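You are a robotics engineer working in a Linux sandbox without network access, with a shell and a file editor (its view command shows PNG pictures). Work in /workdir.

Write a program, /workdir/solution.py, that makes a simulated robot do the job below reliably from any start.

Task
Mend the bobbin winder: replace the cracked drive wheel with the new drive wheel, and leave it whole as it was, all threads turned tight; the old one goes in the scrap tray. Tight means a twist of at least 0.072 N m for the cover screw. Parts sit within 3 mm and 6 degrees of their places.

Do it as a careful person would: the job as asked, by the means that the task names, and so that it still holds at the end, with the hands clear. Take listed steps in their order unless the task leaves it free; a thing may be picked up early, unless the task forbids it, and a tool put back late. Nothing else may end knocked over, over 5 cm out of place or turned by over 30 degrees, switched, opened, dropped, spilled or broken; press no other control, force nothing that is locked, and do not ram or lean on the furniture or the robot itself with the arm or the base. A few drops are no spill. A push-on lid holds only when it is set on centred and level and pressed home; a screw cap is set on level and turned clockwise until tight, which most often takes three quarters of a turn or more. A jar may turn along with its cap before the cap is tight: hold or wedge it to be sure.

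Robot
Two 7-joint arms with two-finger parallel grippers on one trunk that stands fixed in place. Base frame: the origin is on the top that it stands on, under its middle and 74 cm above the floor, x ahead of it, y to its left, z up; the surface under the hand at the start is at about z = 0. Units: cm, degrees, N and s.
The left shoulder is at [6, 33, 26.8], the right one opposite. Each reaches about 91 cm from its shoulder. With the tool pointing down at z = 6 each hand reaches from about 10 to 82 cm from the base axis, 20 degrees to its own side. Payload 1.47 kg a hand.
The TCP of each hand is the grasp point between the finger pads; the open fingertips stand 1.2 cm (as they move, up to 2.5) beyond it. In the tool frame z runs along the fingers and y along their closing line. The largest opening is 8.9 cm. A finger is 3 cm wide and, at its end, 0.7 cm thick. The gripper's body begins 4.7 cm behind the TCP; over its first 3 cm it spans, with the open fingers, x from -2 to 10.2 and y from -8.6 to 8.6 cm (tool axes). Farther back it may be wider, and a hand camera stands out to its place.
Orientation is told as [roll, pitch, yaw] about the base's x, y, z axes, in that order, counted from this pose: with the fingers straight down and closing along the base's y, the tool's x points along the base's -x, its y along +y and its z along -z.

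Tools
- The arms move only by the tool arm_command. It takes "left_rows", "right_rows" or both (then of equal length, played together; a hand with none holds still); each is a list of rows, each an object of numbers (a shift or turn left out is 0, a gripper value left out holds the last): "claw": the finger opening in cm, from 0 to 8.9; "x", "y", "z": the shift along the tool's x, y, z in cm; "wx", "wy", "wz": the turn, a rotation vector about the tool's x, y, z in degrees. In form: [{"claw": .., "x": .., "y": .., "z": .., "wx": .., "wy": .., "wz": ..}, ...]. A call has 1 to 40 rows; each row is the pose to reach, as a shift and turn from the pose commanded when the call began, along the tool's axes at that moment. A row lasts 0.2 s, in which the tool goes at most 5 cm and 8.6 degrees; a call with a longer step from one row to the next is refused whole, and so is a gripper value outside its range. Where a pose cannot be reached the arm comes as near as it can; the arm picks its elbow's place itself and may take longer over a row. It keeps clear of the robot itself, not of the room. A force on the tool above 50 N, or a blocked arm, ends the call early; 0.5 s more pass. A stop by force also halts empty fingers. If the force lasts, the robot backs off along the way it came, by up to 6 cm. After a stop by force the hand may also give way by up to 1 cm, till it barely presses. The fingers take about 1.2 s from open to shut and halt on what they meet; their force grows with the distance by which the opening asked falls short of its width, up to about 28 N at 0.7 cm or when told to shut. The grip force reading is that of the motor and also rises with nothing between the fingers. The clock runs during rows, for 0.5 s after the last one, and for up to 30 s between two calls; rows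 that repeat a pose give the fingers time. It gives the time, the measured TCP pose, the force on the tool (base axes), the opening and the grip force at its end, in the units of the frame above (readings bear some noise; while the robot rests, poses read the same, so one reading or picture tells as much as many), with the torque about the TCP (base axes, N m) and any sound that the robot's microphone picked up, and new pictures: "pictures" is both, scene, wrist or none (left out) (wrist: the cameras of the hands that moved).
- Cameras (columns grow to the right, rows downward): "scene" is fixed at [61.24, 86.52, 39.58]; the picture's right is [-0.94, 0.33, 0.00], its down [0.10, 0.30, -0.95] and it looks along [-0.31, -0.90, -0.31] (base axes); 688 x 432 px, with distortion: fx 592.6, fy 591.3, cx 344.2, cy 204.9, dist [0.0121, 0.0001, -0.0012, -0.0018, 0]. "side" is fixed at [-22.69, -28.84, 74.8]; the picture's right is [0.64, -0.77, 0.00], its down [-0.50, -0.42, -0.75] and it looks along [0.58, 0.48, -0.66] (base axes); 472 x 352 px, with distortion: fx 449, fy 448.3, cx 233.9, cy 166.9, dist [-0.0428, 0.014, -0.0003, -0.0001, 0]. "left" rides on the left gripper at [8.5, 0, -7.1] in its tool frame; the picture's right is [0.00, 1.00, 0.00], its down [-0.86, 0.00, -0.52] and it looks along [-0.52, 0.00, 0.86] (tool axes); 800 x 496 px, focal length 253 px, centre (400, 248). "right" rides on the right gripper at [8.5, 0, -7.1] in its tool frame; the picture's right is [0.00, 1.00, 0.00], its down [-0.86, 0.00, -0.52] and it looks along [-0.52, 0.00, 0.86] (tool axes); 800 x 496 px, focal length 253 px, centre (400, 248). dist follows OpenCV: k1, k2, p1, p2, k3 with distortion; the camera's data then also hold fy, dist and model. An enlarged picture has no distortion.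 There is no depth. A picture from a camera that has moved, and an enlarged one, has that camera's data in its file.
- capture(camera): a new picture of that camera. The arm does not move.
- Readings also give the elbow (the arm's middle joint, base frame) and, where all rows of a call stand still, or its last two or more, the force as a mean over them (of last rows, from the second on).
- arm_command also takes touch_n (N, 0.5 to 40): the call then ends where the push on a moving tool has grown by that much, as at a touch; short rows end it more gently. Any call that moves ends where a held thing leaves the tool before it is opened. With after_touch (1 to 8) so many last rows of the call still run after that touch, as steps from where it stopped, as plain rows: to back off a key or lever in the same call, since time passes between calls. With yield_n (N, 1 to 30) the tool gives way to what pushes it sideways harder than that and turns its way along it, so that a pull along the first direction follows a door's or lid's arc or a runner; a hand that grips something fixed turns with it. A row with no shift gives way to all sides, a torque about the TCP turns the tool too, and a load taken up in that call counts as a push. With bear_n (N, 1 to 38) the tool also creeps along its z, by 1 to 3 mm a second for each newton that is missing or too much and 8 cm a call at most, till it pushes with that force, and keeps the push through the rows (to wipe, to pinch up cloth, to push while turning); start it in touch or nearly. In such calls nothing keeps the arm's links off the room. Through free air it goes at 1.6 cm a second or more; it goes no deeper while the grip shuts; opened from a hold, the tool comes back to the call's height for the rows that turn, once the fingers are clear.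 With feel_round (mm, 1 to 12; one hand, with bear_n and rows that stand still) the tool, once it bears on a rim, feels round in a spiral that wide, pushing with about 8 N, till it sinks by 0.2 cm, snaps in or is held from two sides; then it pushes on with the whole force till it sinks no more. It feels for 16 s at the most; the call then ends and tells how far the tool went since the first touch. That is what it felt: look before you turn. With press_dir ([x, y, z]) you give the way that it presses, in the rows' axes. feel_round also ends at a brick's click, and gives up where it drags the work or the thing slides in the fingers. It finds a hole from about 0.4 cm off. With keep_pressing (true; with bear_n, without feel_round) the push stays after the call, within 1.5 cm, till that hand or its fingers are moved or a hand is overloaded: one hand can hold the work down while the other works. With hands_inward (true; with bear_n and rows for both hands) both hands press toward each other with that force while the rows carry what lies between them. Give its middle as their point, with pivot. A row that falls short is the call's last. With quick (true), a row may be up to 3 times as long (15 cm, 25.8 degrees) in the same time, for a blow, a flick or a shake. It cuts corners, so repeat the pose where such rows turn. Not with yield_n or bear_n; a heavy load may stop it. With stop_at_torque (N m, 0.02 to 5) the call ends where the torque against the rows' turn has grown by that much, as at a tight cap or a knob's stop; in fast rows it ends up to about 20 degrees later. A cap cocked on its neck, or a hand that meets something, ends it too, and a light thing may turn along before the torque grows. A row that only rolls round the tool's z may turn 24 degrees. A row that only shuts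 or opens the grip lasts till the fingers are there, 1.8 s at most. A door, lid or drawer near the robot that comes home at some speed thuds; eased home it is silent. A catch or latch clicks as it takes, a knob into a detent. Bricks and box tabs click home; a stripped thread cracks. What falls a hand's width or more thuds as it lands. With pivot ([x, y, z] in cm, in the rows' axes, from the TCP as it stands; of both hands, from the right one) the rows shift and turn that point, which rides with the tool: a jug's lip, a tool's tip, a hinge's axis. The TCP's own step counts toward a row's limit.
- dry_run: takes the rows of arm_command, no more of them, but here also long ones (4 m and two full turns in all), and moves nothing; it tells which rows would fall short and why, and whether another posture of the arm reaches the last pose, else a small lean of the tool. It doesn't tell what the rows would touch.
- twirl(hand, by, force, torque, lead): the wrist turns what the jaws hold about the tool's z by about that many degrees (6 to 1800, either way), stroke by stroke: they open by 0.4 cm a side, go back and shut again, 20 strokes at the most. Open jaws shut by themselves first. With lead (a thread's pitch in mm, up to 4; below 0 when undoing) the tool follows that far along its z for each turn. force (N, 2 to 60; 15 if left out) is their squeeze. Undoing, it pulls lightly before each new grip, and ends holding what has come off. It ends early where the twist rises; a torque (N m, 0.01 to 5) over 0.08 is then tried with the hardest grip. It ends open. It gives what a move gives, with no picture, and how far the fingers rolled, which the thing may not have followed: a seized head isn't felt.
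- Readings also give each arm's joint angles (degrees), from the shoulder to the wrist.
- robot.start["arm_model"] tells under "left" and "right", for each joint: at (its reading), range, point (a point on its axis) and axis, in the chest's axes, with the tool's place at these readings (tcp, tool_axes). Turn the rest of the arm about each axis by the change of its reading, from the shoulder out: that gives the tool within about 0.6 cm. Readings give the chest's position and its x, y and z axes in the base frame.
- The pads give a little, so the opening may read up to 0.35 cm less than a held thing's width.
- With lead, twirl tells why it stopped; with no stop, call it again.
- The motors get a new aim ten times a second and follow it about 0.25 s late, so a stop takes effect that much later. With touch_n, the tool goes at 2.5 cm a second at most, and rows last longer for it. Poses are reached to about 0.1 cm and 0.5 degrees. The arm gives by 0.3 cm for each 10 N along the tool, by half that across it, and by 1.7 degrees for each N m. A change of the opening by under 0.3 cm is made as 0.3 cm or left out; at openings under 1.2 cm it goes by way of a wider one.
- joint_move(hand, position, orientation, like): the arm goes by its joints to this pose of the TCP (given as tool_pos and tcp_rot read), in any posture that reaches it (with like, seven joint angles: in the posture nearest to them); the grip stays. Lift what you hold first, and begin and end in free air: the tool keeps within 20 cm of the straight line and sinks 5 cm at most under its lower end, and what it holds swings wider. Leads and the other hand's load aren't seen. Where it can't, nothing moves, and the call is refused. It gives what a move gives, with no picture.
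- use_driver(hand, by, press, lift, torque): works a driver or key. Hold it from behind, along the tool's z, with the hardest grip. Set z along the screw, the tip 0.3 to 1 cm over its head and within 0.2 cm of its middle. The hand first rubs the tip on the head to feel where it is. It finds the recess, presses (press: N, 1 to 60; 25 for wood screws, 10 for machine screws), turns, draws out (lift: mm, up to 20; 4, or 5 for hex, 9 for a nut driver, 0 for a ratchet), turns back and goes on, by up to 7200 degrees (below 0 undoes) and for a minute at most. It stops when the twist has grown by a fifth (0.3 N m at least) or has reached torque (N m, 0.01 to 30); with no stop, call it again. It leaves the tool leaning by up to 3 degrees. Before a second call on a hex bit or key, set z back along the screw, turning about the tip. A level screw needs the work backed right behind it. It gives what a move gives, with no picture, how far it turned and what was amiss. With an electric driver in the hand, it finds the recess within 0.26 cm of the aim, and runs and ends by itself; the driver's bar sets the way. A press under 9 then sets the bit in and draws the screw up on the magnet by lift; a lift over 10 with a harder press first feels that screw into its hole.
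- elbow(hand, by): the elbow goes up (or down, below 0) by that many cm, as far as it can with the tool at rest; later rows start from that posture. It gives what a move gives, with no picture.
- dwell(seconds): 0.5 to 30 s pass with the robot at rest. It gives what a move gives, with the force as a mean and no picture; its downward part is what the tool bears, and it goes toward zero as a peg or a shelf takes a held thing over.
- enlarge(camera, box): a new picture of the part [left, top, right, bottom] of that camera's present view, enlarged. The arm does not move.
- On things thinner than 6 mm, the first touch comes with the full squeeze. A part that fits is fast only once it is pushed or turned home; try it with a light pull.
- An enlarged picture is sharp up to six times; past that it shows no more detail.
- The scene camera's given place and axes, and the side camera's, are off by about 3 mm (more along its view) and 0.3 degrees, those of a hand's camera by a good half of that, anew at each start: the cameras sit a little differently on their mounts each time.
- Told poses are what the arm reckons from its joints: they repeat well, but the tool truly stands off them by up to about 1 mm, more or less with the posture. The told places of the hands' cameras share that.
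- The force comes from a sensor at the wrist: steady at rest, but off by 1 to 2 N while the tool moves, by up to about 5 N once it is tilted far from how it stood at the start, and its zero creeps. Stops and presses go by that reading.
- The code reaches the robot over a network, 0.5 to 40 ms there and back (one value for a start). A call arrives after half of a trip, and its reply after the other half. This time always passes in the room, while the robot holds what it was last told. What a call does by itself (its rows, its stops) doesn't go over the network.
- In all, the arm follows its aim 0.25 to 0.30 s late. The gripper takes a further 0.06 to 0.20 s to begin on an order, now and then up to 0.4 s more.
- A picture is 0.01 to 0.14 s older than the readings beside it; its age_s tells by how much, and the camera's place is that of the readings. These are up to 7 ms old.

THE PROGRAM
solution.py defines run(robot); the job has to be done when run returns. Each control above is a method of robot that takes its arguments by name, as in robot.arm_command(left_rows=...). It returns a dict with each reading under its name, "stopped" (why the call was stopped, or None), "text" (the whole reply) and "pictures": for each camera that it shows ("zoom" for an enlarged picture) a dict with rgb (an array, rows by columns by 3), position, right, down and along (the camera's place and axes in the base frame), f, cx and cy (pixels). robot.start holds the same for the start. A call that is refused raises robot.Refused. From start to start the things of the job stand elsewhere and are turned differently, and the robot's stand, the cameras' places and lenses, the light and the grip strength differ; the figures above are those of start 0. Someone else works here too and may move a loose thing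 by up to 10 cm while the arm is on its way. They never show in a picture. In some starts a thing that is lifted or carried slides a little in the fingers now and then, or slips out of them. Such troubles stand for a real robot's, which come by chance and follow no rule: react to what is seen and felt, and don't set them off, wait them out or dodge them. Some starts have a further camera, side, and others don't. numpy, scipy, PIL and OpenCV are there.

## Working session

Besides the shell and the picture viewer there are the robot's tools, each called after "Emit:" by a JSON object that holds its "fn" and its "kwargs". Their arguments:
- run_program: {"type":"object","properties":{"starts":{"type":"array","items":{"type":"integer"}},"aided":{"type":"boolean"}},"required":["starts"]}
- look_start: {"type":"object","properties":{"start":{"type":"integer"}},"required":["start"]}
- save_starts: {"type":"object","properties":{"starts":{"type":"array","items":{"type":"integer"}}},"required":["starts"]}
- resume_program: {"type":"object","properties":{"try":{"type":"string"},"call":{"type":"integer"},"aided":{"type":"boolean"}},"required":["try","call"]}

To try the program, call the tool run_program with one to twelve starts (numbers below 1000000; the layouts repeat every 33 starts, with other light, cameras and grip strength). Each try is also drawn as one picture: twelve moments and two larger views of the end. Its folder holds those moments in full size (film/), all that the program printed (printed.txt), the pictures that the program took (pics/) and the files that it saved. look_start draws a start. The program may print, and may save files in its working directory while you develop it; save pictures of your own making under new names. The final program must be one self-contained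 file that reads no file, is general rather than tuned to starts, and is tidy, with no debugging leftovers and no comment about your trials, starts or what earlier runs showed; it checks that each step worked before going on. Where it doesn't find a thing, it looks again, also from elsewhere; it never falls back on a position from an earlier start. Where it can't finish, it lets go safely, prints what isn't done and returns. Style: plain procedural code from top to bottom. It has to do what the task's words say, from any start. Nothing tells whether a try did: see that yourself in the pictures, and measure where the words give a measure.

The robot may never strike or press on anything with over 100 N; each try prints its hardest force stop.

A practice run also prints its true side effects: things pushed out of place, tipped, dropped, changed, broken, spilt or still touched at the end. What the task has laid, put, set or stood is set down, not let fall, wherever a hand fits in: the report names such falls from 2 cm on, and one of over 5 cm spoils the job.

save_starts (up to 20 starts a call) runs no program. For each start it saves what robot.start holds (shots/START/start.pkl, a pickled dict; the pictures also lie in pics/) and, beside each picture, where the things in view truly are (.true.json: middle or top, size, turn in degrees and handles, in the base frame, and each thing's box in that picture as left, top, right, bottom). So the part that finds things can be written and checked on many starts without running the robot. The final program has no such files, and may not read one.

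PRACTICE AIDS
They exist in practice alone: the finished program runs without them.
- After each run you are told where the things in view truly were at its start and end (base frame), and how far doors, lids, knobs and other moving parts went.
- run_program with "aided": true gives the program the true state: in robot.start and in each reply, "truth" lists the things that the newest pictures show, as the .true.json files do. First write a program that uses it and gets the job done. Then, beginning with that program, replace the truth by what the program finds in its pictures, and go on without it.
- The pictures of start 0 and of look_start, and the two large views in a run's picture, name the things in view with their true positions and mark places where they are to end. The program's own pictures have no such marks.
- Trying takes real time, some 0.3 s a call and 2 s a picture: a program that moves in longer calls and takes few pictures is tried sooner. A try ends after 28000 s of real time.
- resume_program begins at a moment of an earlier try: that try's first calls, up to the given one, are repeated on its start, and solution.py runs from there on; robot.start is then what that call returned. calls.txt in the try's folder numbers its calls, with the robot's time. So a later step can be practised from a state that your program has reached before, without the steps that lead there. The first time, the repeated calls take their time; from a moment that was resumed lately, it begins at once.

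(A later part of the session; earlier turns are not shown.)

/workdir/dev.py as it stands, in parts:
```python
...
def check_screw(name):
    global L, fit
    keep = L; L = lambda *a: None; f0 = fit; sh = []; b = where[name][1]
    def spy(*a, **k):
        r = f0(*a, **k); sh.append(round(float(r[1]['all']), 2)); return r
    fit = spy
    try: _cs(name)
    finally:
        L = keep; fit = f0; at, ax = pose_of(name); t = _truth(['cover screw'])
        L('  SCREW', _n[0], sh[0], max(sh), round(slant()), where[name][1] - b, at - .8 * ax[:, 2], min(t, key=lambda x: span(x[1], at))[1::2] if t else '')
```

```bash
cd /workdir && sed -i 's/    try: _cs(name)/    try: return _cs(name)/' dev.py && ./build.sh dev "" && cat src/p4.py | head -520
```

```text
2098 solution.py
# ---------------------------------------------------------------- looking

def wide_view(hand='right'):
    call('capture', camera=hand)
    return dict(now['pictures'][hand], hand=hand, fingers=fingers(*tool_pose()))


def zoom(points, margin):
    """An enlarged picture of these points and what is round them, from the right hand's camera."""
    eye, axes = compose(tool_pose(), (LENS_PLACE, LENS_AXES))
    points = np.vstack([points + margin * side * axis for axis in axes.T[:2] for side in (-1, 1)])
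    size = np.array([800, 496])
    pixels = np.clip(project(dict(eye=eye, axes=axes, f=253.0, middle=size / 2), points), 0, size)
    low, high = pixels.min(0), pixels.max(0)
    half = size / 2 * max(1 / 5, *(high - low) / size)
    middle = np.clip((low + high) / 2, half, size - half)
    call('enlarge', camera='right', box=np.round(np.r_[middle - half, middle + half]).astype(int).tolist())
    return dict(now['pictures']['zoom'], hand='right', fingers=fingers(*tool_pose()))


def close_up(names, margin=0.8):
    return zoom(outlines([name for name in names if name != 'body'], tool_pose()[0])[0], margin)


def slacks_of(name):
    """How far a thing, and each part on it, may be off the pose that is noted for it."""
    level = (0.4, 0.4, 0.02, 0, 0, 3 * (name in ('winder', 'stand', 'cover')))
    slacks = {name: level if tilt_of(pose_of(name)[1]) < 2 else (0.4, 0.4, 0.04, 2, 2, 5)}
    lean = 0 if name == 'winder' else 6
    for part in family(name)[1:]:
        if part != 'driver':
            slacks[part] = FIXED if part == 'body' else (0.04, 0.04, 0.02, lean, lean, 0.7 * (part == 'cover'))
    return slacks


def best_fit(picture, slacks, starts, enough=SURE_MATCH):
    """Fit from one first change after another, until the edges match well. Returns the share and the changes."""
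    best = -1.0, None
    for start in starts:
        changes, shares = fit([picture], slacks, np.array(start, float))
        if shares['all'] > best[0]:
            best = shares['all'], changes
        if best[0] > enough:
            break
    return best


def measure(name, **looser):
    """Measure a thing and the parts on it, if it is about where it is thought to be."""
    picture, slacks = close_up(family(name)), dict(slacks_of(name), **looser)
    share, changes = best_fit(picture, slacks, NUDGES)
    if share <= FAIR_MATCH:
        return False
    adopt(changes)
    if name == where['driver'][0]:      # the screwdriver may lean any way in its hole
        where['driver'] = name, SEAT['driver'] * UP, LEVEL
        leans = [(0, 0, 0, x, y) for x in (0, 2, -2) for y in (0, 2, -2)]
        share, changes = best_fit(picture, {'driver': (0.04, 0.04, 0.02, 3, 3, 0)}, leans)
        adopt(changes if share > GOOD_MATCH else {})
    return True


def spot(name, pictures, middle, reach):
    """Find a thing by its colours, near the middle."""
    score, pose = max((search([picture], name, middle, reach) for picture in pictures), key=lambda hit: hit[0])
    if score > 0.2:
        attach(name, 'table', pose)
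    return score > 0.2


def recognise_screw(name, at):
    """Look closely whether a screw lies about this place, or stands there on its head."""
    def guess(axes):
        top, _ = resting(name, at, axes)
        shift, score = best_silhouette(picture, (top, axes), grid(ROUND, 1.0, 0.06).reshape(-1, 3))
        return score - 0.04 * (axes is DOWN), top + shift, axes

    def refined(score, top, axes):
        attach(name, 'table', (top, axes))
        changes, shares = fit([picture], {name: (0.15, 0.15, 0.02, 0, 0, 6)}, ZERO, (0.12, 0.08, 0.05, 0.04))
        adopt(changes)
        line = top - np.outer(np.linspace(0.1, 1.5, 5), axes[:, 2])
        in_view = visible(others, line, camera(picture)).mean() > 0.5
        has_floor = at[2] < 0.2 or room(at_height(line[2], at[2] - 0.2), [name]) < 0
        return in_view * has_floor * (score + shares['all']) / 2, where[name]
    picture, before, others = zoom(at + 0.6 * UP, 2.0), where[name], solids_of(set(where) - {name})
    guesses = sorted((guess(spin(yaw) @ turn(RESTS[name][0])) for yaw in range(0, 360, 8)), key=lambda hit: -hit[0])
    hits = [refined(*hit) for hit in guesses[:8] + [guess(DOWN)] if hit[0] > FAIR_MATCH]
    _, where[name] = max(hits + [(0.66 if name in lost else 0.6, before)], key=lambda hit: hit[0])
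    return where[name] is not before


def settle_face(name, picture):
    """Settle which face of the bobbin or the collar is seen: the top, but for a collar with a bevel round its bore."""
    (at, axes), cam, thickness = pose_of(name), camera(picture), bounds(name, LEVEL)[1][2]
    shows_top = (cam['eye'] - at) @ axes[:, 2] > 0
    rings = np.multiply.outer((0.365, 0.43, 0.495), [axes @ spin(angle)[:, 0] for angle in range(0, 360, 3)])
    blue = np.log(sample(tone(picture), project(cam, at + shows_top * thickness * axes[:, 2] + rings))[..., 2])
    inner, outer = np.median(np.abs(np.diff(blue, axis=0).reshape(2, 12, -1).mean(2)), axis=1)
    if shows_top == (name == 'collar' and inner > outer + 0.02):
        attach(name, 'table', (at + thickness * axes[:, 2], axes @ DOWN))


def peaks(hits):
    """Sort a ring of scored guesses: first those that beat both their neighbours, each lot from its best."""
    ranks = [(hit[0] < max(hits[k - 1][0], hits[(k + 1) % len(hits)][0]), -hit[0], k) for k, hit in enumerate(hits)]
    return [hits[k] for _, _, k in sorted(ranks)]


def recognise(name, at):
    """Look closely whether a thing lies about this place, in any of the ways that it can."""
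    def guess(axes):
        attach(name, 'table', resting(name, at, axes))
        shift, score = best_shift(picture, name, grid(ROUND, width / 2, width / 20).reshape(-1, 3), blur=length / 32)
        return score, pose_of(name)[0] + shift, axes
    if name in SCREWS:
        return recognise_screw(name, at)
    (_, width, length), before, noted = np.sort(size_of(name)), where[name], pose_of(name)[1]
    picture = zoom(at + 0.6 * UP, 0.9 * length)
    guesses, found = [guess(noted)], []
    for rest in RESTS[name]:
        yaws = range(0, 180, 8) if name == 'cover' else range(0, 360, 8) if rest[1] % 180 else [0]
        if name == 'driver':
            yaws = heading(search([picture], name, at, 2)[1][1][:, 0]) + np.array([0, 180])
        guesses += peaks([guess(spin(yaw) @ turn(rest)) for yaw in yaws])[:4]
    for _, *pose in guesses:
        for slack, doubt in (((0.02, 0, 0), 0.0), ((0.3, 6, 6), 0.1)):      # lying flat, or propped on something
            attach(name, 'table', pose)
            changes, shares = fit([picture], {name: (0.5, 0.5, *slack, 6)}, ZERO, np.geomspace(width / 8, 0.04, 6))
            adopt(changes)
            points = outlines([name], tool_pose()[0])[0]
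            if (shares['all'] - doubt > GOOD_MATCH and np.linalg.norm(changes[name][:3]) < length / 4
                    and visible([], points, camera(picture)).mean() > 0.8 and points[:, 2].min() > at[2] - 0.25):
                found.append((shares['all'] - doubt + shares['count'] / 600, where[name]))
    _, (support, at, axes) = max(found + [(0, before)], key=lambda hit: hit[0])
    is_reversed = name == 'cover' and axes[:, 0] @ before[2][:, 0] < 0      # its two ends look alike
    where[name] = support, at, axes @ spin(180 * is_reversed)
    if found and name in ('bobbin', 'collar'):
        settle_face(name, picture)
    return bool(found)


def own_holes(name):
    """The screw's hole in the cover, if that is on the winder."""
    support, _, axes = where['cover']
    return [('cover', (SCREWS[name] * np.sign(axes[0, 0]), 0, HEAD_FREE - SEAT['cover']))] * (support == 'winder')


def free_holders():
    taken = [where[name] for name in SCREWS]
    return [(support, place) for support, place in HOLDERS
            if not any(other == support and span(at, place) < 1 for other, at, _ in taken)]


def is_seated(name):
    """Look whether a lost thing has dropped into a hole, or onto the spindle, that it was over."""
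    before, home = where[name], 'stand' if name == 'driver' else 'winder'
    for support, place in own_holes(name) + free_holders() if name in SCREWS else [(home, SEAT[name] * UP)]:
        where[name] = support, np.array(place, float), LEVEL
        if span(pose_of(name)[0], before[1]) < max(3, *size_of(name)):
            share, _ = best_fit(close_up([name]), {name: (0.1, 0.1, 0.3, 6, 6, 0)}, np.outer((0, 0.4, 0.8), UP))
            if share > GOOD_MATCH:
                twisted.pop(name, None)
                return True
    where[name] = before
    return False


def find(name, reach):
    """Look for a thing from where the hand is."""
    if name not in RESTS:
        return spot(name, [wide_view()], pose_of(name)[0], reach)
    most = 6 + 3 * now['mishaps']
    if not (name in lost and is_seated(name) or any(recognise(name, at) for at in strays(wide_view(), name)[:most])):
        return False
    lost.discard(name)
    if where[name][0] == 'cover' or span(pose_of(name)[0], pose_of('winder')[0]) < 0.4:
        attach(name, 'winder')
    return True


def locate(name):
    """Measure a thing from where the hand is, or else look around for it."""
    at, axes = pose_of(name)
    if is_lying(name):
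        return recognise(name, at - resting(name, ZERO, axes)[0]) or find(name, 16)
    if name in SHAPE and measure(name):
        return True
    return find(name, 16) and (name not in SHAPE or measure(name))


def lookout(azimuth, out, roll=0.0, height=40.0, hand='right'):
    return BASE[hand] + spin(azimuth)[:, 0] * out + height * UP, attitude(azimuth + 180 + roll, 12)


def hunt(name):
    """Look for a thing from high up: first around its last place, then all over the table."""
    at = pose_of(name)[0]
    azimuth, out = heading(at - BASE['right']), np.clip(span(at, BASE['right']), 26, 60)
    nearby = [(azimuth, out, roll, 28) for roll in (0, -80, 80)]
    for view in nearby + LOOKOUTS:
        if route('right', lookout(*view)):
            travel([lookout(*view)], claw=None if in_hand() else 8.8)
            if find(name, 25 if view in nearby else 60):
                return True
    return False


def approach(target, goal, options, opening, rise, back=0.0):
    """Choose how to get at the target, go over it and measure it. Returns the chosen option."""
    if any(is_level(goal(*option)) for option in options()[:1]):    # a level hand cannot see what is under it
        look_at(target, 21)
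        option = choose(options(), goal, opening, target, rise)
        travel([drawn_back(goal(*option), rise)])
        return option
    for count in range(5):
        passed_over = max(0, 2 * count - 2) * (target in SCREWS)    # a lying screw looks different from each side
        option = choose(options()[passed_over:], goal, opening, target, rise)
        (before, lie), (at, axes) = pose_of(target), drawn_back(goal(*option), rise)
        arm = at + back * spin(yaw_of(axes))[:, 0] - before
        spots = [(before + spin(angle) @ arm, spin(angle) @ axes) for angle in (0, 45, -45, 90, -90, 135, -135)]
        travel(sorted(spots, key=lambda pose: back > 5 and span(pose[0], BASE['right']) < 18),
               claw=None if in_hand() else opening)
        if not locate(target):
            if not hunt(target):
                raise Mishap(f'the {target} is nowhere to be seen')
        elif (span(before, pose_of(target)[0]) < 1.2 and tilt_of(lie.T @ pose_of(target)[1]) < 45
              and has_room(goal(*option), opening, target)):
            return option
    raise Mishap(f'cannot get a good look at the {target}')


def look_at(target, height):
    """Measure a thing from straight above. Returns the hand's yaw."""
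    def goal(yaw, lean):
        return at_height(pose_of(target)[0], height), attitude(yaw, lean)
    return approach(target, goal, lambda: stances(pose_of(target)[0]), 8.8, 0)[0]


def check_screw(name):
    """Measure how the held screw sits in the fingers, where it may have slid or swung. Returns the picture."""
    def guess(angle, aside=0, deeper=0):
        tilted = turn([0, angle, 0]) @ turn([aside, 0, 0]) @ DOWN
        where[name] = 'hand', at + 0.25 * (tilted - axes)[:, 2] - deeper * UP, tilted
        shift, score = best_shift(picture, name, slides @ tool_pose()[1].T)
        return score, ('hand', where[name][1] + shift @ tool_pose()[1], tilted)

    def refined(hold):
        where[name] = hold
        for slack in ((0.1, 0.1, 0.04, 4, 2, 0), (0.5, 0.1, 0.5, 4, 6, 0)):
            changes, shares = fit([picture], {name: slack}, ZERO, (0.09, 0.06, 0.04, 0.03))
            adopt(changes)
        return shares['all'], shares['count'], where[name]
    picture, (_, at, axes) = close_up([name], 1.0), where[name]
    noted = np.degrees(np.arctan2(-axes[0, 2], -axes[2, 2]))
    slides = np.array([(x, y, 0) for x in np.arange(-1, 1.01, 0.02) for y in np.arange(-0.1, 0.11, 0.02)])
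    hits = [refined(guess(noted, 0, deeper)[1]) for deeper in (0, 0.4)]
    if hits[0][0] < SURE_MATCH:
        guesses = [guess(noted + swing, aside) for swing in range(-96, 97, 4) for aside in (0, -5, 5)]
        hits += [refined(hold) for _, hold in sorted(guesses, key=lambda hit: -hit[0])[:12]]
    share, _, hold = max(hits, key=lambda hit: hit[0] + hit[1] / 400)
    if share < (GOOD_MATCH + FAIR_MATCH) / 2:
        where[name] = 'hand', at, axes
        raise Mishap(f'cannot see how the {name} sits in the fingers')
    where[name] = hold
    if tilt_of(axes.T @ hold[2]) > 15:
        raise Mishap(f'the {name} has swung in the fingers')
    return picture


def check_hold():
    """Measure how the held thing sits in the fingers."""
    name = in_hand()
    picture, yaw = close_up([name], 2.0 if name == 'driver' else 1.0), 1.5 * (name == 'cover' or slant() < -45)
    depth = BULK[name][0][2] - GRIP[name][1]
    shifts = [(x, 0, z) for x in (0, 0.4, -0.4) for z in (0, -0.3, 0.3, -0.6, 0.6, 1.0, 1.4, 1.9, 2.5) if z < depth]
    share, changes = best_fit(picture, {name: (0.6, 0.15, 1.5, 0.7, 6, yaw)}, shifts, 0.88)
    if name != 'driver':
        firm = best_fit(picture, {name: (0.2, 0.15, 0.03, 0.7, 1.5, yaw)}, [ZERO])
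        share, changes = firm if firm[0] > share - 0.06 else (share, changes)
    if share < (GOOD_MATCH if name == 'driver' else FAIR_MATCH):
        raise Mishap(f'cannot see how the {name} sits in the fingers')
    adopt(changes)


def survey():
    """Find everything on the table, and move the left hand out of the way."""
    for hand in BASE:
        aim[hand] = tool_pose(hand)
        move(raised(aim[hand], max(0, 34 - aim[hand][0][2])), hand)
    azimuth = max(-42, heading(aim['left'][0] - BASE['left']))
    travel((lookout(azimuth, out, hand='left') for out in (32, 36, 28)), 'left')
    views[:] = [wide_view('left')]
    wanted = ['winder', 'tray', 'stand', 'new wheel']
    for view in LOOKOUTS:
        if wanted and route('right', lookout(*view)):
            travel([lookout(*view)])
            views.append(wide_view())
            wanted = [name for name in wanted if not spot(name, views[-2:], (28, -10), 50)]
    if wanted:
        raise Mishap('cannot see the ' + ' or the '.join(wanted))
    find_leaflet()
    where['driver'] = 'stand', SEAT['driver'] * UP, LEVEL
    where['body'] = 'winder', ZERO, LEVEL
    for name in ('old wheel', 'cover', 'collar', 'bobbin'):
        where[name] = 'winder', SEAT[name] * UP, LEVEL
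    for name, x in SCREWS.items():
        where[name] = 'winder', np.array([x, 0, HEAD_TIGHT]), LEVEL
    rest_left()


def find_leaflet():
    """Find the leaflet; the wall runs close behind it, along the table like the screwdriver's stand."""
    first = [dict(now['robot'].start['pictures'][hand], hand=hand) for hand in BASE]
    score, (at, axes) = search(views + first, 'leaflet', (30, -10), 50)
    if score < 0.15:
        raise Mishap('cannot see where the leaflet stands')
    attach('leaflet', 'table', (at, axes))
    along = spin(square_to('stand', heading(axes[:, 0])))
    corners = [at + axes @ [x, 19.3, 0] for x in (-21, 21)]
    attach('wall', 'table', (max(corners, key=lambda corner: corner @ along[:, 1]), along))


def rest_left():
    """Take the left hand to where it is least in the way, and turn its shoulder's bulge away from the winder."""
    def crowding(pose):
        return sum(max(0, 33 - span(pose[0], pose_of(name)[0])) for name in ('winder', 'tray', 'new wheel'))
    rests = [lookout(azimuth, out, 0, 42, 'left') for out in (44, 37, 30) for azimuth in range(-50, 61, 10)]
    at, _ = travel(sorted((pose for pose in rests if has_room(pose, 12, 'winder')), key=crowding), 'left', 0)
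    if span(pose_of('winder')[0], BASE['left']) < 31:
        posture = [25, -16, -25 - heading(at - BASE['left']), 105, 0, 78, 0]
        call('joint_move', hand='left', position=now['left_tool_pos'], orientation=now['left_tcp_rot'], like=posture)


def calibrate():
    """Learn how the right camera sits on its mount, by looking at the winder from three sides."""
    middle = look_at('winder', 18)
    pictures = [close_up(family('winder'))]
    for side in (1, -1):
        travel((at_height(pose_of('winder')[0], 18), attitude(middle + side * angle)) for angle in (115, 90, 60, 30, 0))
        pictures.append(close_up(family('winder')))
    fit_mount(pictures)


def fit_mount(pictures):
    """Shift the camera so that these pictures agree on the winder's place, then refine by all their edges."""
    slacks, starts = slacks_of('winder'), sorted(grid(ROUND, 1.0, 0.5).reshape(-1, 3), key=np.linalg.norm)
    seen = np.array([best_fit(picture, slacks, starts)[1]['winder'][:3] for picture in pictures])
    axes = np.array([camera(picture)['axes'] for picture in pictures])
    shift = np.linalg.lstsq(np.vstack(axes - axes.mean(0)), np.hstack(seen.mean(0) - seen), rcond=0.2)[0]
    adopt({'mount': np.r_[shift, ZERO], 'winder': np.r_[(seen + axes @ shift).mean(0) * (1, 1, 0), ZERO]})
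    changes, shares = fit(pictures, dict(slacks, mount=np.full(6, 0.2)))
    if shares['all'] < GOOD_MATCH:
        raise Mishap('the winder does not look the same from all sides')
    adopt(changes)


# ---------------------------------------------------------------- taking and putting

def upright(axes):
    """The lean of these axes, without their yaw."""
    return axes @ spin(-heading(axes[:, 0]))


def yaws_on(name, *angles):
    """Yaws of the hand at these angles to a thing's length, either way round."""
    return [heading(pose_of(name)[1][:, 0]) + half + angle for half in (0, 180) for angle in angles]


def square_to(name, yaw):
    return min(yaws_on(name, 0), key=lambda other: abs(wrap(other - yaw)))


def opening_for(name):
    return GRIP[name][2] + is_lying(name) * (3 * ('wheel' in name) + 0.6 * (name in SCREWS))


def lying_options(name):
    """Pairs of yaw and shift across the fingers for a lying thing. It is best taken with the camera toward its top."""
    at, axes = pose_of(name)
    if tilt_of(axes) > 165:
        shifts = (-0.9, 1.2) if name in SCREWS else [0]
        return [(yaw, shift) for shift in shifts for yaw, _ in stances(at, (0,), yaws_on('winder', *range(0, 180, 15)))]
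    ways, askew = [(0, 180), (0, 0)], (90, -90, 150, -150, 30, -30, 120, -120, 60, -60)
    if name in SCREWS:
        ways = [(-1.77, 180), (1.77, 0), *itertools.product((0, 1, -1, 1.35, -1.35), askew)]
    elif size_of(name).max() < 5:
        ways += [(0, angle) for angle in askew[:6]]
    return [(heading(axes[:, 2]) + angle, shift) for shift, angle in ways]


def grasp_options(name):
    """The stances in which a thing can be gripped."""
    support, (at, axes) = where[name][0], pose_of(name)
    if name == 'cover' and abs(axes[2, 0]) < 0.7:
        return stances(at, (0,), yaws_on(name, 0), 180 if support == 'table' else 165)
    if is_lying(name):
        return lying_options(name)
    if name in SCREWS:
        return [stance for lean in SCREW_LEANS for stance in stances(at, [lean], yaws_on(support, *range(0, 180, 5)))]
    if support == 'stand':
        return stances(at, (0,), yaws_on(name, 0, 90))
    if support == 'winder':
        return stances(at, (0,), yaws_on(support, 0, -25, 25)) if 'wheel' in name else stances(at)
    return stances(at, (0, -12, 12)) + stances(at, (-22, 22, -27, -32, -40), range(0, 360, 8))


def lying_grasp(name, yaw, shift):
    """Where the tool has to be to grip a lying thing; a long one near its top, or else on the camera's side."""
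    at, axes = pose_of(name)
    low, high = bounds(name, spin(-yaw) @ axes)
    length, width, _ = high - low
    shift += max(0, length / 2 - 2.6) * (1 if spin(yaw)[:, 0] @ axes[:, 2] > 0.5 else -1)
    tips = at + spin(yaw) @ at_height((low + high) / 2 + (shift, 0, 0), max(low[2] + 0.1, high[2] - 3))
    if name == 'collar' and tilt_of(axes) > 165:    # leaning the other way, the hand can then stand it on its edge
        return tips + 0.4 * UP - attitude(yaw, -20) @ [0.35, 0, fingertip(width)], attitude(yaw, -20)
    return tips + fingertip(width) * UP, attitude(yaw)


def grasp_pose(name, yaw, lean):
    """Where the tool has to be to grip a thing."""
    if name == 'cover' or is_lying(name):
        yaw = min((option[0] for option in grasp_options(name)), key=lambda other: abs(wrap(other - yaw)))
    if is_lying(name):
        return lying_grasp(name, yaw, lean)
    (at, axes), (width, height, _) = pose_of(name), GRIP[name]
    tool = (LEVEL if name in SCREWS else upright(axes)) @ attitude(yaw, lean)
    aside = min(0.7, 0.4 * width)
    point = np.array([-aside * np.sign(lean), 0, fingertip(width)])
    return at + axes[:, 2] * (height + (1.5 - aside) * abs(np.sin(np.radians(lean)))) - tool @ point, tool


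def carry_pose(at, yaw):
    """The tool's pose that brings the held thing upright to this place."""
    return compose((at, spin(yaw)), inverse(where[in_hand()][1:]))


def put_pose(place, yaw, lean):
    """The tool's pose in which the held thing, or else a finger beside it, comes down on this place."""
    (_, offset, axes), tool = where[in_hand()], attitude(yaw, lean)
    at = resting(in_hand(), place, tool @ axes)[0] - tool @ offset
    return at_height(at, max(at[2], place[2] - min(hand_points(now['held width'])[0] @ tool[2]))), tool


def grip(name, pose):
    """Come down round a thing from above and take hold of it."""
    at, axes = pose_of(name)
    width = size_of(name, pose[1].T @ axes)[1] if is_lying(name) else GRIP[name][0]
    over = at[2] + bounds(name, axes)[1][2] + 0.6 + fingertip(width) - pose[0][2]
    travel([drawn_back(pose, over + 2.5)], claw=opening_for(name))
    make_reachable(pose)
    if not move(drawn_back(pose, over)):
        move(pose, shift=0.5, touch_n=5)
    if aim['right'][0][2] > pose[0][2] + 0.3:
        raise Mishap(f'the fingers do not get down round the {name}')
    set_claw(0)
    now['held width'] = now['right_width']
    if now['held width'] < 0.3:
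        lose(name)
    is_askew = abs(axes[:, 2] @ pose[1][:, 1]) > 0.25
    if name in lost or abs(now['held width'] - width) > 0.25 + (0.7 if is_askew else 0.08) * width:
        raise Mishap(f'the fingers did not close on the {name}')
    twist = yaw_of(axes.T @ tool_pose()[1])
    twisted[name] = twisted.get(name, 0) + twist
    attach(name, 'hand', (at, axes if name == 'cover' and is_lying(name) else axes @ spin(twist)))


def let_go(name, support, pose):
    """Open the fingers, draw them off, and look whether the thing has stayed where it was put."""
    attach(name, support, pose)
    set_claw(max(GRIP[name][2], now['held width'] + 1.1))
    move(drawn_back(aim['right'], BULK[name][0][2] - GRIP[name][1] + 4.5))
    if tilt_of(pose[1]) > 0.1 and support == 'table':
        lose(name)
    elif best_fit(close_up([name]), {name: (0.4, 0.4, 0.2, 2, 2, 3 * (name == 'cover'))}, NUDGES)[0] < FAIR_MATCH:
        raise Mishap(f'the {name} has not stayed where it was put')
    straighten()


def drag(name):
    """Draw a thing that cannot be gripped into the open, with the shut fingers pressed on its top."""
    def top():
        at, axes = pose_of(name)
        return at + at_height(middle_of(name, axes), bounds(name, axes)[1][2])

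    def goal(yaw, lean, sideways):
        tool = spin(yaw) @ turn([sideways, lean, 0]) @ DOWN
        return top() - tool @ [-np.clip(0.9 * lean, -1.3, 1.3), -0.5 * np.sign(sideways), fingertip(0)], tool

    def options():
        return [(*stance, sideways) for sideways in (0, -15, 15, -28, 28)
                for stance in stances(top(), (0, -22) if sideways else (0, -1, 1, -22, 22), range(0, 360, 30))]

    def worth(way):
        points = outlines([name], tool_pose()[0])[0][::4]
        gaps = room(points + np.linspace(0.1, 1, 10)[:, None, None] * way, family(name)).min(1)
        return min(gaps[-1], span(top() + way, BASE['right']) - 18, 6) + 10 * min(*gaps, 0.3) - span(way, ZERO) / 10
    pose = goal(*approach(name, goal, options, 0, 6.0))
    travel([raised(pose, 1.2)])
    move(raised(pose, -0.6), shift=0.2, touch_n=4)
    ways = [length * spin(angle)[:, 0] for length in (5, 10, 15) for angle in range(0, 360, 10)]
    for way in sorted(ways, key=worth, reverse=True):
        line = steps(aim['right'], [(aim['right'][0] + way - 0.35 * UP, pose[1])], 2.5)
        if all(has_room(raised(pose, 0.4), 0, name) for pose in line) and reachable(('right', line)):
            move(raised(aim['right'], -0.15))
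            move(line[-1], shift=0.4, touch_n=15)
            break
    move(raised(aim['right'], 6))
    move(raised(pose, 6))


def take(name):
    """Pick a thing up from wherever it is, or draw it to where it can be picked up."""
    def goal(yaw, lean):
        return grasp_pose(name, yaw, lean)
    if name in lost and not (find(name, 16) or hunt(name)):
        raise Mishap(f'the {name} is nowhere to be seen')
    support = where[name][0]
    target = name if support in ('table', 'tray') else support
    try:
```

```bash
cd /workdir && sed -n 521,1010p src/p4.py
```

```text
        option = approach(target, goal, lambda: grasp_options(name), opening_for(name),
                          8.0 if size_of(name).max() > 4 else 6.5)
    except Cramped:
        if target != name:
            raise
        try:
            return drag(name)
        finally:
            lose(name)
    pose, grasp = pose_of(name), goal(*option)
    foot = pose[0][2] + bounds(name, pose[1])[0][2]
    rise = {'winder': SPINDLE_TIP, 'stand': STAND_TOP}.get(support, foot + 1.0) + 1.2 - foot
    grip(name, grasp)
    if (name in SCREWS or not option[1]) and move(raised(aim['right'], rise), shift=0.4, touch_n=12):
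        move(grasp)
        let_go(name, support, pose)
        if name in SCREWS:
            unwound[name] -= 360
        raise Mishap(f'the {name} does not come free')
    if option[1]:
        move(drawn_back(aim['right'], 8.0), shift=1.5)


def set_down(name, pose, support, floor):
    travel([raised(pose, 2.2)])
    make_reachable(raised(pose, -0.3))
    move(raised(pose, -0.5), shift=0.25, touch_n=3)
    at, axes = pose_of(name)
    askew = tilt_of(axes) > 5 and support == 'table'
    let_go(name, support, (at, axes) if askew else (at_height(at, floor), spin(heading(axes[:, 0]))))


def park(name):
    """Set the held thing down on a free part of the table, as nearly upright as the hand can lean.

    One that cannot stand is laid down. One that lies the wrong way round in the fingers goes where
    the hand can take it again from any side.
    """
    def is_cramped(at):
        return not all(has_room((at_height(at, 2.6), attitude(yaw)), 4, name) for yaw in range(0, 360, 30))
    wanted = -slant() if slant() < 45 else 0
    if name in (*SCREWS, 'driver'):
        wanted = 0 if 45 < abs(slant()) < 135 else 90
    leans = sorted({min(wanted, most) for most in (90, 78, 70, 64, 56)}, reverse=True)
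    spots = free_spots(max(2.2, 0.55 * size_of(name).max()), 24 if abs(slant()) > 30 else 8)
    if slant() > 45:
        spots.sort(key=is_cramped)
    options = [(at, yaw, lean) for lean in leans for at in spots for yaw, _ in stances(at)[:10]]
    option = choose(options, put_pose, GRIP[name][2], name, 5.0)
    set_down(name, put_pose(*option), 'table', 0.0)


def scrap(name):
    """Lay the held thing in the middle of the scrap tray."""
    def goal(yaw, lean):
        return put_pose(at_height(pose_of('tray')[0], TRAY_FLOOR), yaw, lean)
    option = approach('tray', goal, lambda: stances(pose_of('tray')[0], (0, -12, 12, -22, 22)), GRIP[name][2], 14.0)
    set_down(name, goal(*option), 'tray', TRAY_FLOOR)


def feel_in(goal, slack):
    """Lower the held thing to within the slack of its goal; where it catches, feel round for the way on."""
    for _ in range(3):
        move((at_height(aim['right'][0], goal[0][2] - 0.3), goal[1]), shift=0.2, touch_n=4)
        if tool_pose()[0][2] > goal[0][2] + slack:
            play('right', [aim['right']] * 4, bear_n=9, feel_round=3, press_dir=(-goal[1][2]).tolist())
        if tool_pose()[0][2] < goal[0][2] + slack:
            return


def insert(name, support, place):
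    """Stand the held screw in a hole, so that its top comes to this place on the support."""
    def top():
        return compose(pose_of(support), (np.array(place), LEVEL))

    def goal(yaw, _):
        most = 8 if slant() > -30 else 60 + 2.3 * top()[0][2]   # more lean would dip a finger's corner, or the wrist
        axes = spin(yaw) @ turn([0, slant() - np.clip(slant(), -most, 20), 0])
        return compose((top()[0] + 1.3 * (axes[:, 2] - UP), axes), inverse(where[name][1:]))

    def options():
        return stances(top()[0], (0,), yaws_on(support, *range(0, 180, 10)))
    target = 'winder' if support == 'cover' else support
    option = approach(target, goal, options, GRIP[name][2], 7.0)
    travel([drawn_back(raised(goal(*option), 1.2), 2.0)])
    share, changes = best_fit(check_screw(name), slacks_of(target), NUDGES, GOOD_MATCH)
    adopt(changes if share > FAIR_MATCH else {})
    at, axes = goal(*option)
    slack = np.clip(0.2 - room(carried(hand_points(now['held width'])[0], [(at, axes)])).min(), 0.25, 0.4)
    for nudge in 0.2 * NUDGES:      # a tip that lands on the rim is lifted, and set down a little aside
        move((at + nudge + 1.3 * UP, axes))
        move((at + nudge, axes), shift=0.12, touch_n=3)
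        if tool_pose()[0][2] < at[2] + 0.55:
            feel_in((at, axes), slack)
            break
    check_screw(name)
    if pose_of(name)[0][2] > top()[0][2] + slack + 0.12:
        raise Mishap(f'the {name} does not go into its hole')
    let_go(name, target, top())
    if support == 'cover':
        unwound[name] = THREAD


def stow(name):
    """Stand the held screw in a spare hole. One that lies in the fingers goes rather into its own, higher up."""
    for support, place in own_holes(name) * bool(slant() < -30) + free_holders():
        try:
            return insert(name, support, place)
        except Cramped:
            continue
    raise Mishap(f'the hand cannot get at a spare hole for the {name}')


def put_in(name):
    """Stand the held screw on its thread, through the cover."""
    insert(name, *own_holes(name)[0])


def line_up_cover():
    """Turn the held cover on its seat until its holes are over the posts."""
    slacks = {'winder': (0.2, 0.2, 0.1, 0.5, 0.5, 1), 'body': FIXED, 'cover': (0.1, 0.05, 0.03, 0.3, 0.7, 0.5)}
    for count in range(8):
        share, changes = best_fit(close_up(['cover']), slacks, 0.4 * NUDGES, 0.9)
        winder_yaw, cover_yaw = (heading(pose_of(name, changes)[1][:, 0]) for name in ('winder', 'cover'))
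        swing = wrap(2 * (winder_yaw - cover_yaw)) / 2
        if share > FAIR_MATCH and abs(swing) < 0.4 + 0.1 * count:
            return
        move((aim['right'][0], spin(np.clip(swing, -2, 2)) @ aim['right'][1]))
    raise Mishap('the cover does not line up with the posts')


def seat(name):
    """Put the held part onto the spindle, or the screwdriver into its stand."""
    support, top = ('stand', STAND_TOP) if name == 'driver' else ('winder', SPINDLE_TIP)

    def options():
        yaws = yaws_on(support, *((0, -25, 25) if name == 'new wheel' else range(0, 180, 20)))
        if name in ('cover', 'driver') and slant() > -45:     # the same way round as before, if that can be done
            yaws = yaws_on(support, twisted[name])[:1 if now['mishaps'] < 3 else 2]
        return stances(pose_of(support)[0], (0,), yaws)

    def goal(yaw, _):
        at = at_height(pose_of(support)[0], SEAT[name])
        return carry_pose(at, square_to(support, yaw) if name == 'cover' else yaw)
    entry = top - SEAT[name]
    back = {'cover': 9, 'new wheel': 2.5}.get(name, 0)
    option = approach(support, goal, options, GRIP[name][2], entry + 4, back)
    travel([raised(goal(*option), entry + 2.5)])
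    check_hold()
    move(raised(goal(*option), entry + 1))
    slack = {'collar': 1.0, 'driver': 1.0, 'cover': 0.25}.get(name, 0.35)
    make_reachable(raised(goal(*option), -0.5))
    feel_in(goal(*option), slack)
    at = pose_of(name)[0]
    if at[2] - SEAT[name] > slack:
        raise Mishap(f'the {name} does not go down to its seat')
    if name == 'cover':
        line_up_cover()
    let_go(name, support, (at_height(pose_of(support)[0], at[2] if name == 'collar' else SEAT[name]),
                           pose_of(support)[1]))
    del twisted[name]


# ---------------------------------------------------------------- the collar

def way_to_hold(angle, yaw):
    """Poses of the leaning left hand, from beside the winder till its shut fingers are on the cover."""
    at, axes = pose_of('winder')
    tool = attitude(yaw, -45)
    hold = at + axes @ spin(angle) @ [4.3, 0, 8.4] - tool @ [1.5, 0, fingertip(0)]
    return [(hold + spin(yaw) @ [-back, 0, up], tool) for back, up in ((8, 5), (4, 3.5), (0, 1.5), (0, 0))]


def pull_plans():
    """Ways for the left hand to hold the winder down that leave the right hand room to pull.

    Each is the left hand's way, the right hand's stance, and where the right hand waits meanwhile.
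    """
    at, axes = pose_of('winder')
    holds = [(angle, veer, heading(axes[:, 0]) + angle + veer + 180)
             for angle in (28, -28, 152, -152) for veer in (0, -20, 20, -40, 40, -55, 55)]

    def effort(hold):
        _, veer, yaw = hold
        return abs(abs(roll_at('left', at, yaw)) - 135) + 0.5 * abs(roll_at('right', at, yaw + 180)) + 1.2 * abs(veer)
    for angle, _, yaw in sorted(holds, key=effort):
        way = way_to_hold(angle, yaw)
        left = all(has_room(pose, 0, 'winder') for pose in way) and route('left', way[0], way[1:])
        for stance in stances(at, (0,), yaw + np.arange(140, 221, 10)) if left else ():
            pose = grasp_pose('collar', *stance)
            left_tips = (carried(hand_points(0)[0], way[3:]) - pose[0]) @ pose[1]
            right = (box_distance(left_tips, ROUND, (1.5, 3.3)).min() > 0.45 and has_room(pose, 4.8, 'winder')
                     and route('right', raised(pose, 10), [pose]))
            if right and reachable(('left', left + way[1:]), ('right', right + [pose])):
                yield way, stance, aim['right']
            elif right and reachable(('right', right), ('left', left + way[1:]), ('right', [pose])):
                yield way, stance, right[-1]


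def pull_collar():
    """Pull the collar off the spindle while the left hand holds the winder down."""
    def goal(yaw, lean):
        return grasp_pose('collar', yaw, lean)
    now['snapped'] = False
    if now['mishaps']:
        approach('winder', goal, lambda: grasp_options('collar'), GRIP['collar'][2], 8.0)
    azimuth = heading(pose_of('winder')[0] - BASE['right'])
    travel(lookout(azimuth - aside, 36, 0, 28) for aside in (60, 45, 30))
    way, stance, waiting = pick(pull_plans(), 'the left hand cannot get at the winder to hold it down')
    travel([waiting], claw=GRIP['collar'][2])
    travel(way[:1], 'left')
    try:
        if play('left', steps(aim['left'], way[1:3])):
            raise Mishap('the left hand was stopped on its way to the winder')
        if not press('left', 30) or np.linalg.norm(tool_pose('left')[0] - way[3][0]) > 0.8:
            raise Mishap('the left hand does not bear on the cover')
        grip('collar', goal(*approach('winder', goal, lambda: [stance], GRIP['collar'][2], 10.0)))
        move(raised(aim['right'], 3.8), shift=0.25)
        if pose_of('collar')[0][2] < SPINDLE_TIP:
            raise Mishap('the collar does not come off')
        move(raised(aim['right'], 6))
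    finally:
        move(raised(tool_pose('left'), 2.0), 'left')
        play('left', steps(aim['left'], way[1::-1]))
    travel([waiting])
    rest_left()


def press_collar():
    """Press the collar home with the fingertips. One that has not snapped is taken off, looked at and put on anew."""
    def goal(yaw, lean):
        return at_height(pose_of('winder')[0], pose_of('collar')[0][2] + 0.89 + fingertip(1.2)), attitude(yaw, lean)
    if now['mishaps'] % 2 and not now['snapped']:
        get('collar')
        park('collar')
        lose('collar')
    if where['collar'][0] != 'winder':
        get('collar')
        seat('collar')
    option = approach('winder', goal, lambda: stances(pose_of('winder')[0]), 1.3, 6.0)
    move(raised(goal(*option), 0.8))
    press('right', 39)
    move(raised(goal(*option), 6.0), claw=4.8)
    where['collar'] = 'winder', SEAT['collar'] * UP, LEVEL
    is_down = measure('winder', collar=(0.01, 0.01, 0.4, 0, 0, 0)) and where['collar'][1][2] < SEAT['collar'] + 0.15
    if not (is_down and now['snapped']):
        raise Mishap('the collar has not snapped home')


# ---------------------------------------------------------------- the screws

def turning(goal, first, last, rise=0.0):
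    """Poses that turn the hand about a screw from one yaw to another, and rise by so much on the way."""
    shares = np.linspace(0, 1, int(abs(last - first) / 23) + 2)[1:]
    return [raised(goal(first + share * (last - first), 0), share * rise) for share in shares]


def roll(poses, claw=None):
    """Set the fingers, if an opening is given, and then turn the hand through these poses."""
    stopped = play('right', [aim['right']] * (claw is not None) + steps(aim['right'], poses, 6, 25), claw, quick=True)
    if stopped and SLIPPED not in stopped:
        raise Mishap('the hand was stopped while it turned a screw')


def go_over(name, goal):
    """Bring the hand over a screw, with its wrist free to turn either way. Returns its yaw."""
    def options():
        at = pose_of(name)[0]
        return sorted(stances(at), key=lambda stance: abs(roll_at('right', at, stance[0])))
    yaw, _ = approach('winder', goal, options, GRIP[in_hand() or name][2], 3.5)
    call('elbow', hand='right', by=30)
    return yaw


def feel_head():
    """Touch the screw under the hand with shut fingers, and draw back. Returns the fingertips' height on it."""
    set_claw(0)
    move(raised(aim['right'], -1.7), shift=0.1, touch_n=3)
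    height = tool_pose()[0][2] - fingertip(0)
    move(raised(aim['right'], 3.0))
    return height


def spin_screw(name, target):
    """Turn a screw with the fingertips, stroke after stroke, until it is unwound by the target angle."""
    width, _, opening = GRIP[name]
    way, shift = 1 if target > 0 else -1, np.zeros(3)

    def goal(yaw, _):
        return at_height(pose_of(name)[0], COVER_TOP + fingertip(opening)) + shift, attitude(yaw)
    yaw = middle = go_over(name, goal)
    move(raised(goal(yaw, 0), 1.3))
    move(raised(goal(yaw, 0), -0.4), shift=0.15, touch_n=3)
    shift[2] = aim['right'][0][2] - 0.02 - goal(yaw, 0)[0][2]
    if abs(shift[2]) > 0.25:
        raise Mishap(f'the fingers do not get down round the {name}')
    first, last = (yaw + side * next((by for by in (120, 90, 60, 30)
                                      if reachable(('right', turning(goal, yaw, yaw + side * (by + 10))))), 0)
                   for side in (-way, way))
    for _ in range(40):
        end = yaw + way * np.clip(way * (target - unwound[name]), 0, way * (last - yaw))
        for poses, claw in (([], 0), (turning(goal, yaw, end, PITCH * (end - yaw) / 360), None)):
            roll(poses, claw)
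            held = abs(now['right_width'] - width) < 0.2
            shift[:2] += held * (tool_pose()[0] - goal(yaw, 0)[0])[:2]
        end = (yaw + end) / 2 + wrap(yaw_of(tool_pose()[1]) - (yaw + end) / 2)
        unwound[name] += (end - yaw) * (1 if held else 0.5)
        if way * (target - unwound[name]) < 20:
            break
        roll([raised(pose, 0.2) for pose in turning(goal, end, first)] + [goal(first, 0)], opening)
        yaw = first
    roll([raised(pose, 0.2) for pose in turning(goal, end, middle)] + [raised(goal(middle, 0), 1.5)], opening)
    top = COVER_TOP + feel_head() - goal(yaw, 0)[0][2] + fingertip(opening)
    is_up = top > (HEAD_TIGHT + HEAD_FREE) / 2
    where[name] = 'winder', np.array([SCREWS[name], 0, HEAD_FREE if is_up else HEAD_TIGHT]), LEVEL
    if top < HEAD_TIGHT - 0.25:
        lose(name)
        raise Mishap(f'the {name} is not in its hole')
    if is_up != (way > 0):
        unwound[name] = 0 if way > 0 else THREAD
        raise Mishap(f'the {name} does not turn with the fingers')


def drive(name, angle):
    """Turn a screw with the screwdriver by this angle at most, or in till it is tight. Returns the last twist."""
    def goal(yaw, _):
        return carry_pose(pose_of(name)[0], yaw)

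    def twist():
        return now['right_wrist_torque'][2] - twist_at_rest

    def turn_by(by):
        roll([raised(goal(heading(pose_of('driver')[1][:, 0]) + by, 0), -RECESS - PRESS)])
    yaw = go_over(name, goal)
    check_hold()
    over = travel(raised(goal(yaw - share * angle, 0), 1.2) for share in (0.25, 0.12, 0))
    twist_at_rest = now['right_wrist_torque'][2]
    move(raised(over, -1.2 - RECESS - PRESS), shift=0.2, touch_n=4)
    if pose_of('driver')[0][2] > pose_of(name)[0][2] + 0.25:
        raise Mishap(f'the screwdriver does not get down to the {name}')
    turned = 0
    while turned < abs(angle) and twist() < TIGHT:
        by = 4 if twist() > 0.06 else 10
        turn_by(by * np.sign(angle))
        turned += by
    reached = twist()
    for _ in range(10):
        if abs(twist()) > 0.035:    # a twisted tip sticks in the screw
            turn_by(3 * np.sign(twist()))
    if move(raised(aim['right'], 0.5), shift=0.15) or move(raised(aim['right'], 3.5), shift=0.3, touch_n=6):
        raise Mishap(f'the screwdriver sticks in the {name}')
    return reached


def undo(name):
    """Turn a screw out of its thread, and leave it standing in the cover. A stiff one needs the screwdriver first."""
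    if now['mishaps'] and not unwound[name]:
        get('driver')
        drive(name, 160)
        get(None)
    spin_screw(name, THREAD + 120)


def run_in(name):
    """Turn a screw in with the fingers. One that has left its hole is put back first."""
    if where[name][0] != 'winder':
        get(name)
        put_in(name)
    spin_screw(name, -60)


def tighten(name):
    if not any(drive(name, -160) >= TIGHT for _ in range(3)):
        raise Mishap(f'the {name} is not tight yet')


# ---------------------------------------------------------------- the job

def get(name):
    """Have this thing upright in the hand, or nothing."""
    for _ in range(12):
        if in_hand() and (in_hand() != name or not (-30 < slant() < 45 if name in SCREWS else abs(slant()) < 8)):
            put_away()
        if in_hand() == name:
            return
        if name in SCREWS and where[name][0] == 'winder' and unwound[name] <= THREAD:
            undo(name)
        elif name == 'collar' and where[name][0] == 'winder':
            pull_collar()
        else:
            take(name)
    raise Mishap(f'cannot get a good hold of the {name}')


def put_away():
    name = in_hand()
    if name not in (*SCREWS, 'driver') or not -110 < slant() < 45:
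        park(name)
    elif name in SCREWS:
        stow(name)
    else:
        seat(name)


def recover():
    """After a mishap: get the right hand clear, and take a fresh hold of what it has."""
    name = in_hand()
    if not name:
        set_claw(min(8.8, now['right_width'] + 3))
    move(raised(aim['right'], np.clip(25 - aim['right'][0][2], 0, 5)), touch_n=10)
    call('elbow', hand='right', by=30)
    straighten()
    if name not in (None, 'driver', *SCREWS) or (name in SCREWS and now['mishaps'] == 3):
        park(name)
    if 'body' in where and aim['left'][0][2] < 30:
        travel(lookout(azimuth, 36, 0, 28) for azimuth in (0, -20, 20, -40))
        rest_left()


def attempt(thing, action, part=None):
    """Take a thing and do something with it; after a mishap, try again."""
    for count in range(TRIES):
        now['mishaps'] = count
        try:
            get(thing)
            return action(*filter(None, [part or thing]))
        except Mishap as mishap:
            if count == TRIES - 1:
                raise
            print(f'Trying again: {mishap}.')
            try:
                recover()
            except Mishap as another:
                print(f'Also, {another}.')


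def give_up():
    """Put down what the right hand holds, and take the hand clear."""
    for put in (seat if in_hand() == 'driver' else stow if in_hand() in SCREWS else park, park):
        try:
            if in_hand():
                put(in_hand())
        except Mishap as mishap:
            print(f'Also, {mishap}.')
    if in_hand():
        move(raised(aim['right'], -pose_of(in_hand())[0][2]), shift=0.5, touch_n=4)
        attach(in_hand(), 'table')
    set_claw(min(8.8, now['right_width'] + 2))
    move(raised(aim['right'], 8.0), touch_n=10)


STEPS = [
    ('find the things', None, survey),
    ('measure the winder', None, calibrate),
    ('take the bobbin off', 'bobbin', park),
    ('pull the collar off', 'collar', park),
    ('take the first screw out', 'first screw', stow),
    ('take the second screw out', 'second screw', stow),
    ('take the cover off', 'cover', park),
    ('lay the cracked wheel in the scrap tray', 'old wheel', scrap),
    ('fit the new wheel', 'new wheel', seat),
    ('put the cover on', 'cover', seat),
    ('put the second screw in', 'second screw', put_in),
    ('put the first screw in', 'first screw', put_in),
    ('run the first screw in', None, run_in, 'first screw'),
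    ('run the second screw in', None, run_in, 'second screw'),
    ('tighten the first screw', 'driver', tighten, 'first screw'),
    ('tighten the second screw', 'driver', tighten, 'second screw'),
    ('put the screwdriver back', 'driver', seat),
    ('put the collar on', 'collar', seat),
    ('press the collar home', None, press_collar),
    ('put the bobbin on', 'bobbin', seat),
]


def run(robot):
    now.update(robot.start, robot=robot)
    for k, (_, *step) in enumerate(STEPS):
        try:
            attempt(*step)
        except Mishap as mishap:
            give_up()
            print(f'Stopped: {mishap}. Not done:', '; '.join(later[0] for later in STEPS[k:]) + '.')
            return
    move(raised(aim['right'], 8.0))
    print('The bobbin winder is mended.')
```

Emit:
{"fn": "run_program", "kwargs": {"starts": [176,179,251]}}

```text
start 176: the program ran to its end; ended at 730 s after 573 calls; force stops 0; side effects: none; picture: runs/092_start176/film.png
truly, at the start (base frame, cm): bobbin winder middle [37.0, -19.7, 5.5], turned -36.0 degrees; new drive wheel middle [47.0, -39.3, 1.1], turned 64.0 degrees; wheel cover middle [34.6, -18.0, 6.9], turned -36.0 degrees; bobbin middle [34.6, -18.0, 10.0], turned -36.0 degrees; cover screw middle [31.0, -15.4, 8.0], turned -36.0 degrees; cover screw middle [38.2, -20.6, 8.0], turned -36.0 degrees; bobbin collar middle [34.6, -18.0, 9.0], turned -36.0 degrees; scrap top [19.2, -4.5, 0.4], turned -66.0 degrees; leaflet middle [48.9, -2.3, 13.3], turned -34.0 degrees; cross screwdriver middle [53.9, -29.1, 7.8], turned -40.0 degrees; scrap tray middle [19.2, -4.5, 1.1], turned -66.0 degrees
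truly, at the end (base frame, cm): bobbin winder middle [37.0, -19.7, 5.5], turned -36.0 degrees; new drive wheel middle [34.6, -18.0, 6.9], turned 73.0 degrees; wheel cover middle [34.5, -17.9, 6.9], turned -36.0 degrees; bobbin middle [34.6, -18.0, 10.0], turned -46.0 degrees; cover screw middle [31.0, -15.4, 8.0], turned 8.0 degrees; cover screw middle [38.1, -20.6, 8.0], turned 60.0 degrees; bobbin collar middle [34.6, -18.0, 9.0], turned -6.0 degrees; cracked drive wheel middle [19.1, -4.4, 1.5], turned 35.0 degrees; scrap top [19.2, -4.4, 0.4], turned -66.0 degrees; cross screwdriver middle [53.6, -29.3, 7.8], turned -28.0 degrees; leaflet middle [48.9, -2.3, 13.3], turned -34.0 degrees; scrap tray middle [19.2, -4.4, 1.1], turned -66.0 degrees
The bobbin winder is mended.
t 729.8 cpu 30

start 179: the program ran to its end; ended at 738 s after 578 calls; force stops 0; side effects: none; picture: runs/092_start179/film.png
truly, at the start (base frame, cm): bobbin winder middle [23.5, -8.6, 5.5], turned -2.0 degrees; new drive wheel middle [26.7, -28.1, 1.1], turned -121.0 degrees; wheel cover middle [20.5, -8.5, 6.9], turned -2.0 degrees; bobbin middle [20.5, -8.5, 10.0], turned -2.0 degrees; cover screw middle [16.1, -8.3, 8.0], turned -2.0 degrees; cover screw middle [24.9, -8.7, 8.0], turned -2.0 degrees; bobbin collar middle [20.5, -8.5, 9.0], turned -2.0 degrees; scrap top [11.4, 14.0, 0.4], turned -82.0 degrees; leaflet middle [44.6, 3.1, 13.3], turned -47.0 degrees; cross screwdriver middle [42.5, -24.9, 7.8], turned -46.0 degrees; scrap tray middle [11.4, 14.0, 1.1], turned -82.0 degrees
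truly, at the end (base frame, cm): bobbin winder middle [23.5, -8.7, 5.5], turned -3.0 degrees; new drive wheel middle [20.5, -8.6, 6.9], turned -119.0 degrees; wheel cover middle [20.6, -8.6, 6.9], turned -3.0 degrees; bobbin middle [20.5, -8.6, 10.0], turned -6.0 degrees; cover screw middle [16.1, -8.4, 8.0], turned 83.0 degrees; cover screw middle [24.9, -8.7, 8.0], turned -135.0 degrees; bobbin collar middle [20.5, -8.6, 9.0], turned 22.0 degrees; cracked drive wheel middle [11.3, 14.0, 1.5], turned 56.0 degrees; scrap top [11.4, 14.1, 0.4], turned -82.0 degrees; cross screwdriver middle [42.4, -24.8, 7.8], turned -38.0 degrees; leaflet middle [44.6, 3.1, 13.3], turned -47.0 degrees; scrap tray middle [11.4, 14.1, 1.1], turned -82.0 degrees
The bobbin winder is mended.
t 738.2 cpu 41

start 251: the program ran to its end; ended at 774 s after 580 calls; force stops 0; side effects: none; picture: runs/092_start251/film.png
truly, at the start (base frame, cm): bobbin winder middle [14.0, 6.9, 5.5], turned -82.0 degrees; new drive wheel middle [18.9, -16.9, 1.1], turned 166.0 degrees; wheel cover middle [13.6, 9.9, 6.9], turned -82.0 degrees; bobbin middle [13.6, 9.9, 10.0], turned -82.0 degrees; cover screw middle [13.0, 14.2, 8.0], turned -82.0 degrees; cover screw middle [14.1, 5.5, 8.0], turned -82.0 degrees; bobbin collar middle [13.6, 9.9, 9.0], turned -82.0 degrees; scrap top [29.3, 24.6, 0.4], turned -82.0 degrees; leaflet middle [55.3, -1.8, 13.3], turned -74.0 degrees; cross screwdriver middle [38.2, -24.0, 7.8], turned -85.0 degrees; scrap tray middle [29.3, 24.6, 1.1], turned -82.0 degrees
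truly, at the end (base frame, cm): bobbin winder middle [13.9, 6.8, 5.5], turned -82.0 degrees; new drive wheel middle [13.5, 9.8, 6.9], turned -162.0 degrees; wheel cover middle [13.5, 9.8, 6.9], turned -83.0 degrees; bobbin middle [13.5, 9.8, 10.0], turned -95.0 degrees; cover screw middle [12.9, 14.2, 8.0], turned 20.0 degrees; cover screw middle [14.1, 5.4, 8.0], turned 15.0 degrees; bobbin collar middle [13.5, 9.8, 9.0], turned 136.0 degrees; cracked drive wheel middle [29.5, 24.8, 1.5], turned -97.0 degrees; scrap top [29.4, 24.6, 0.4], turned -82.0 degrees; scrap tray middle [29.4, 24.6, 1.1], turned -82.0 degrees; cross screwdriver middle [38.2, -24.1, 7.8], turned -85.0 degrees
The bobbin winder is mended.
t 774.2 cpu 36
```

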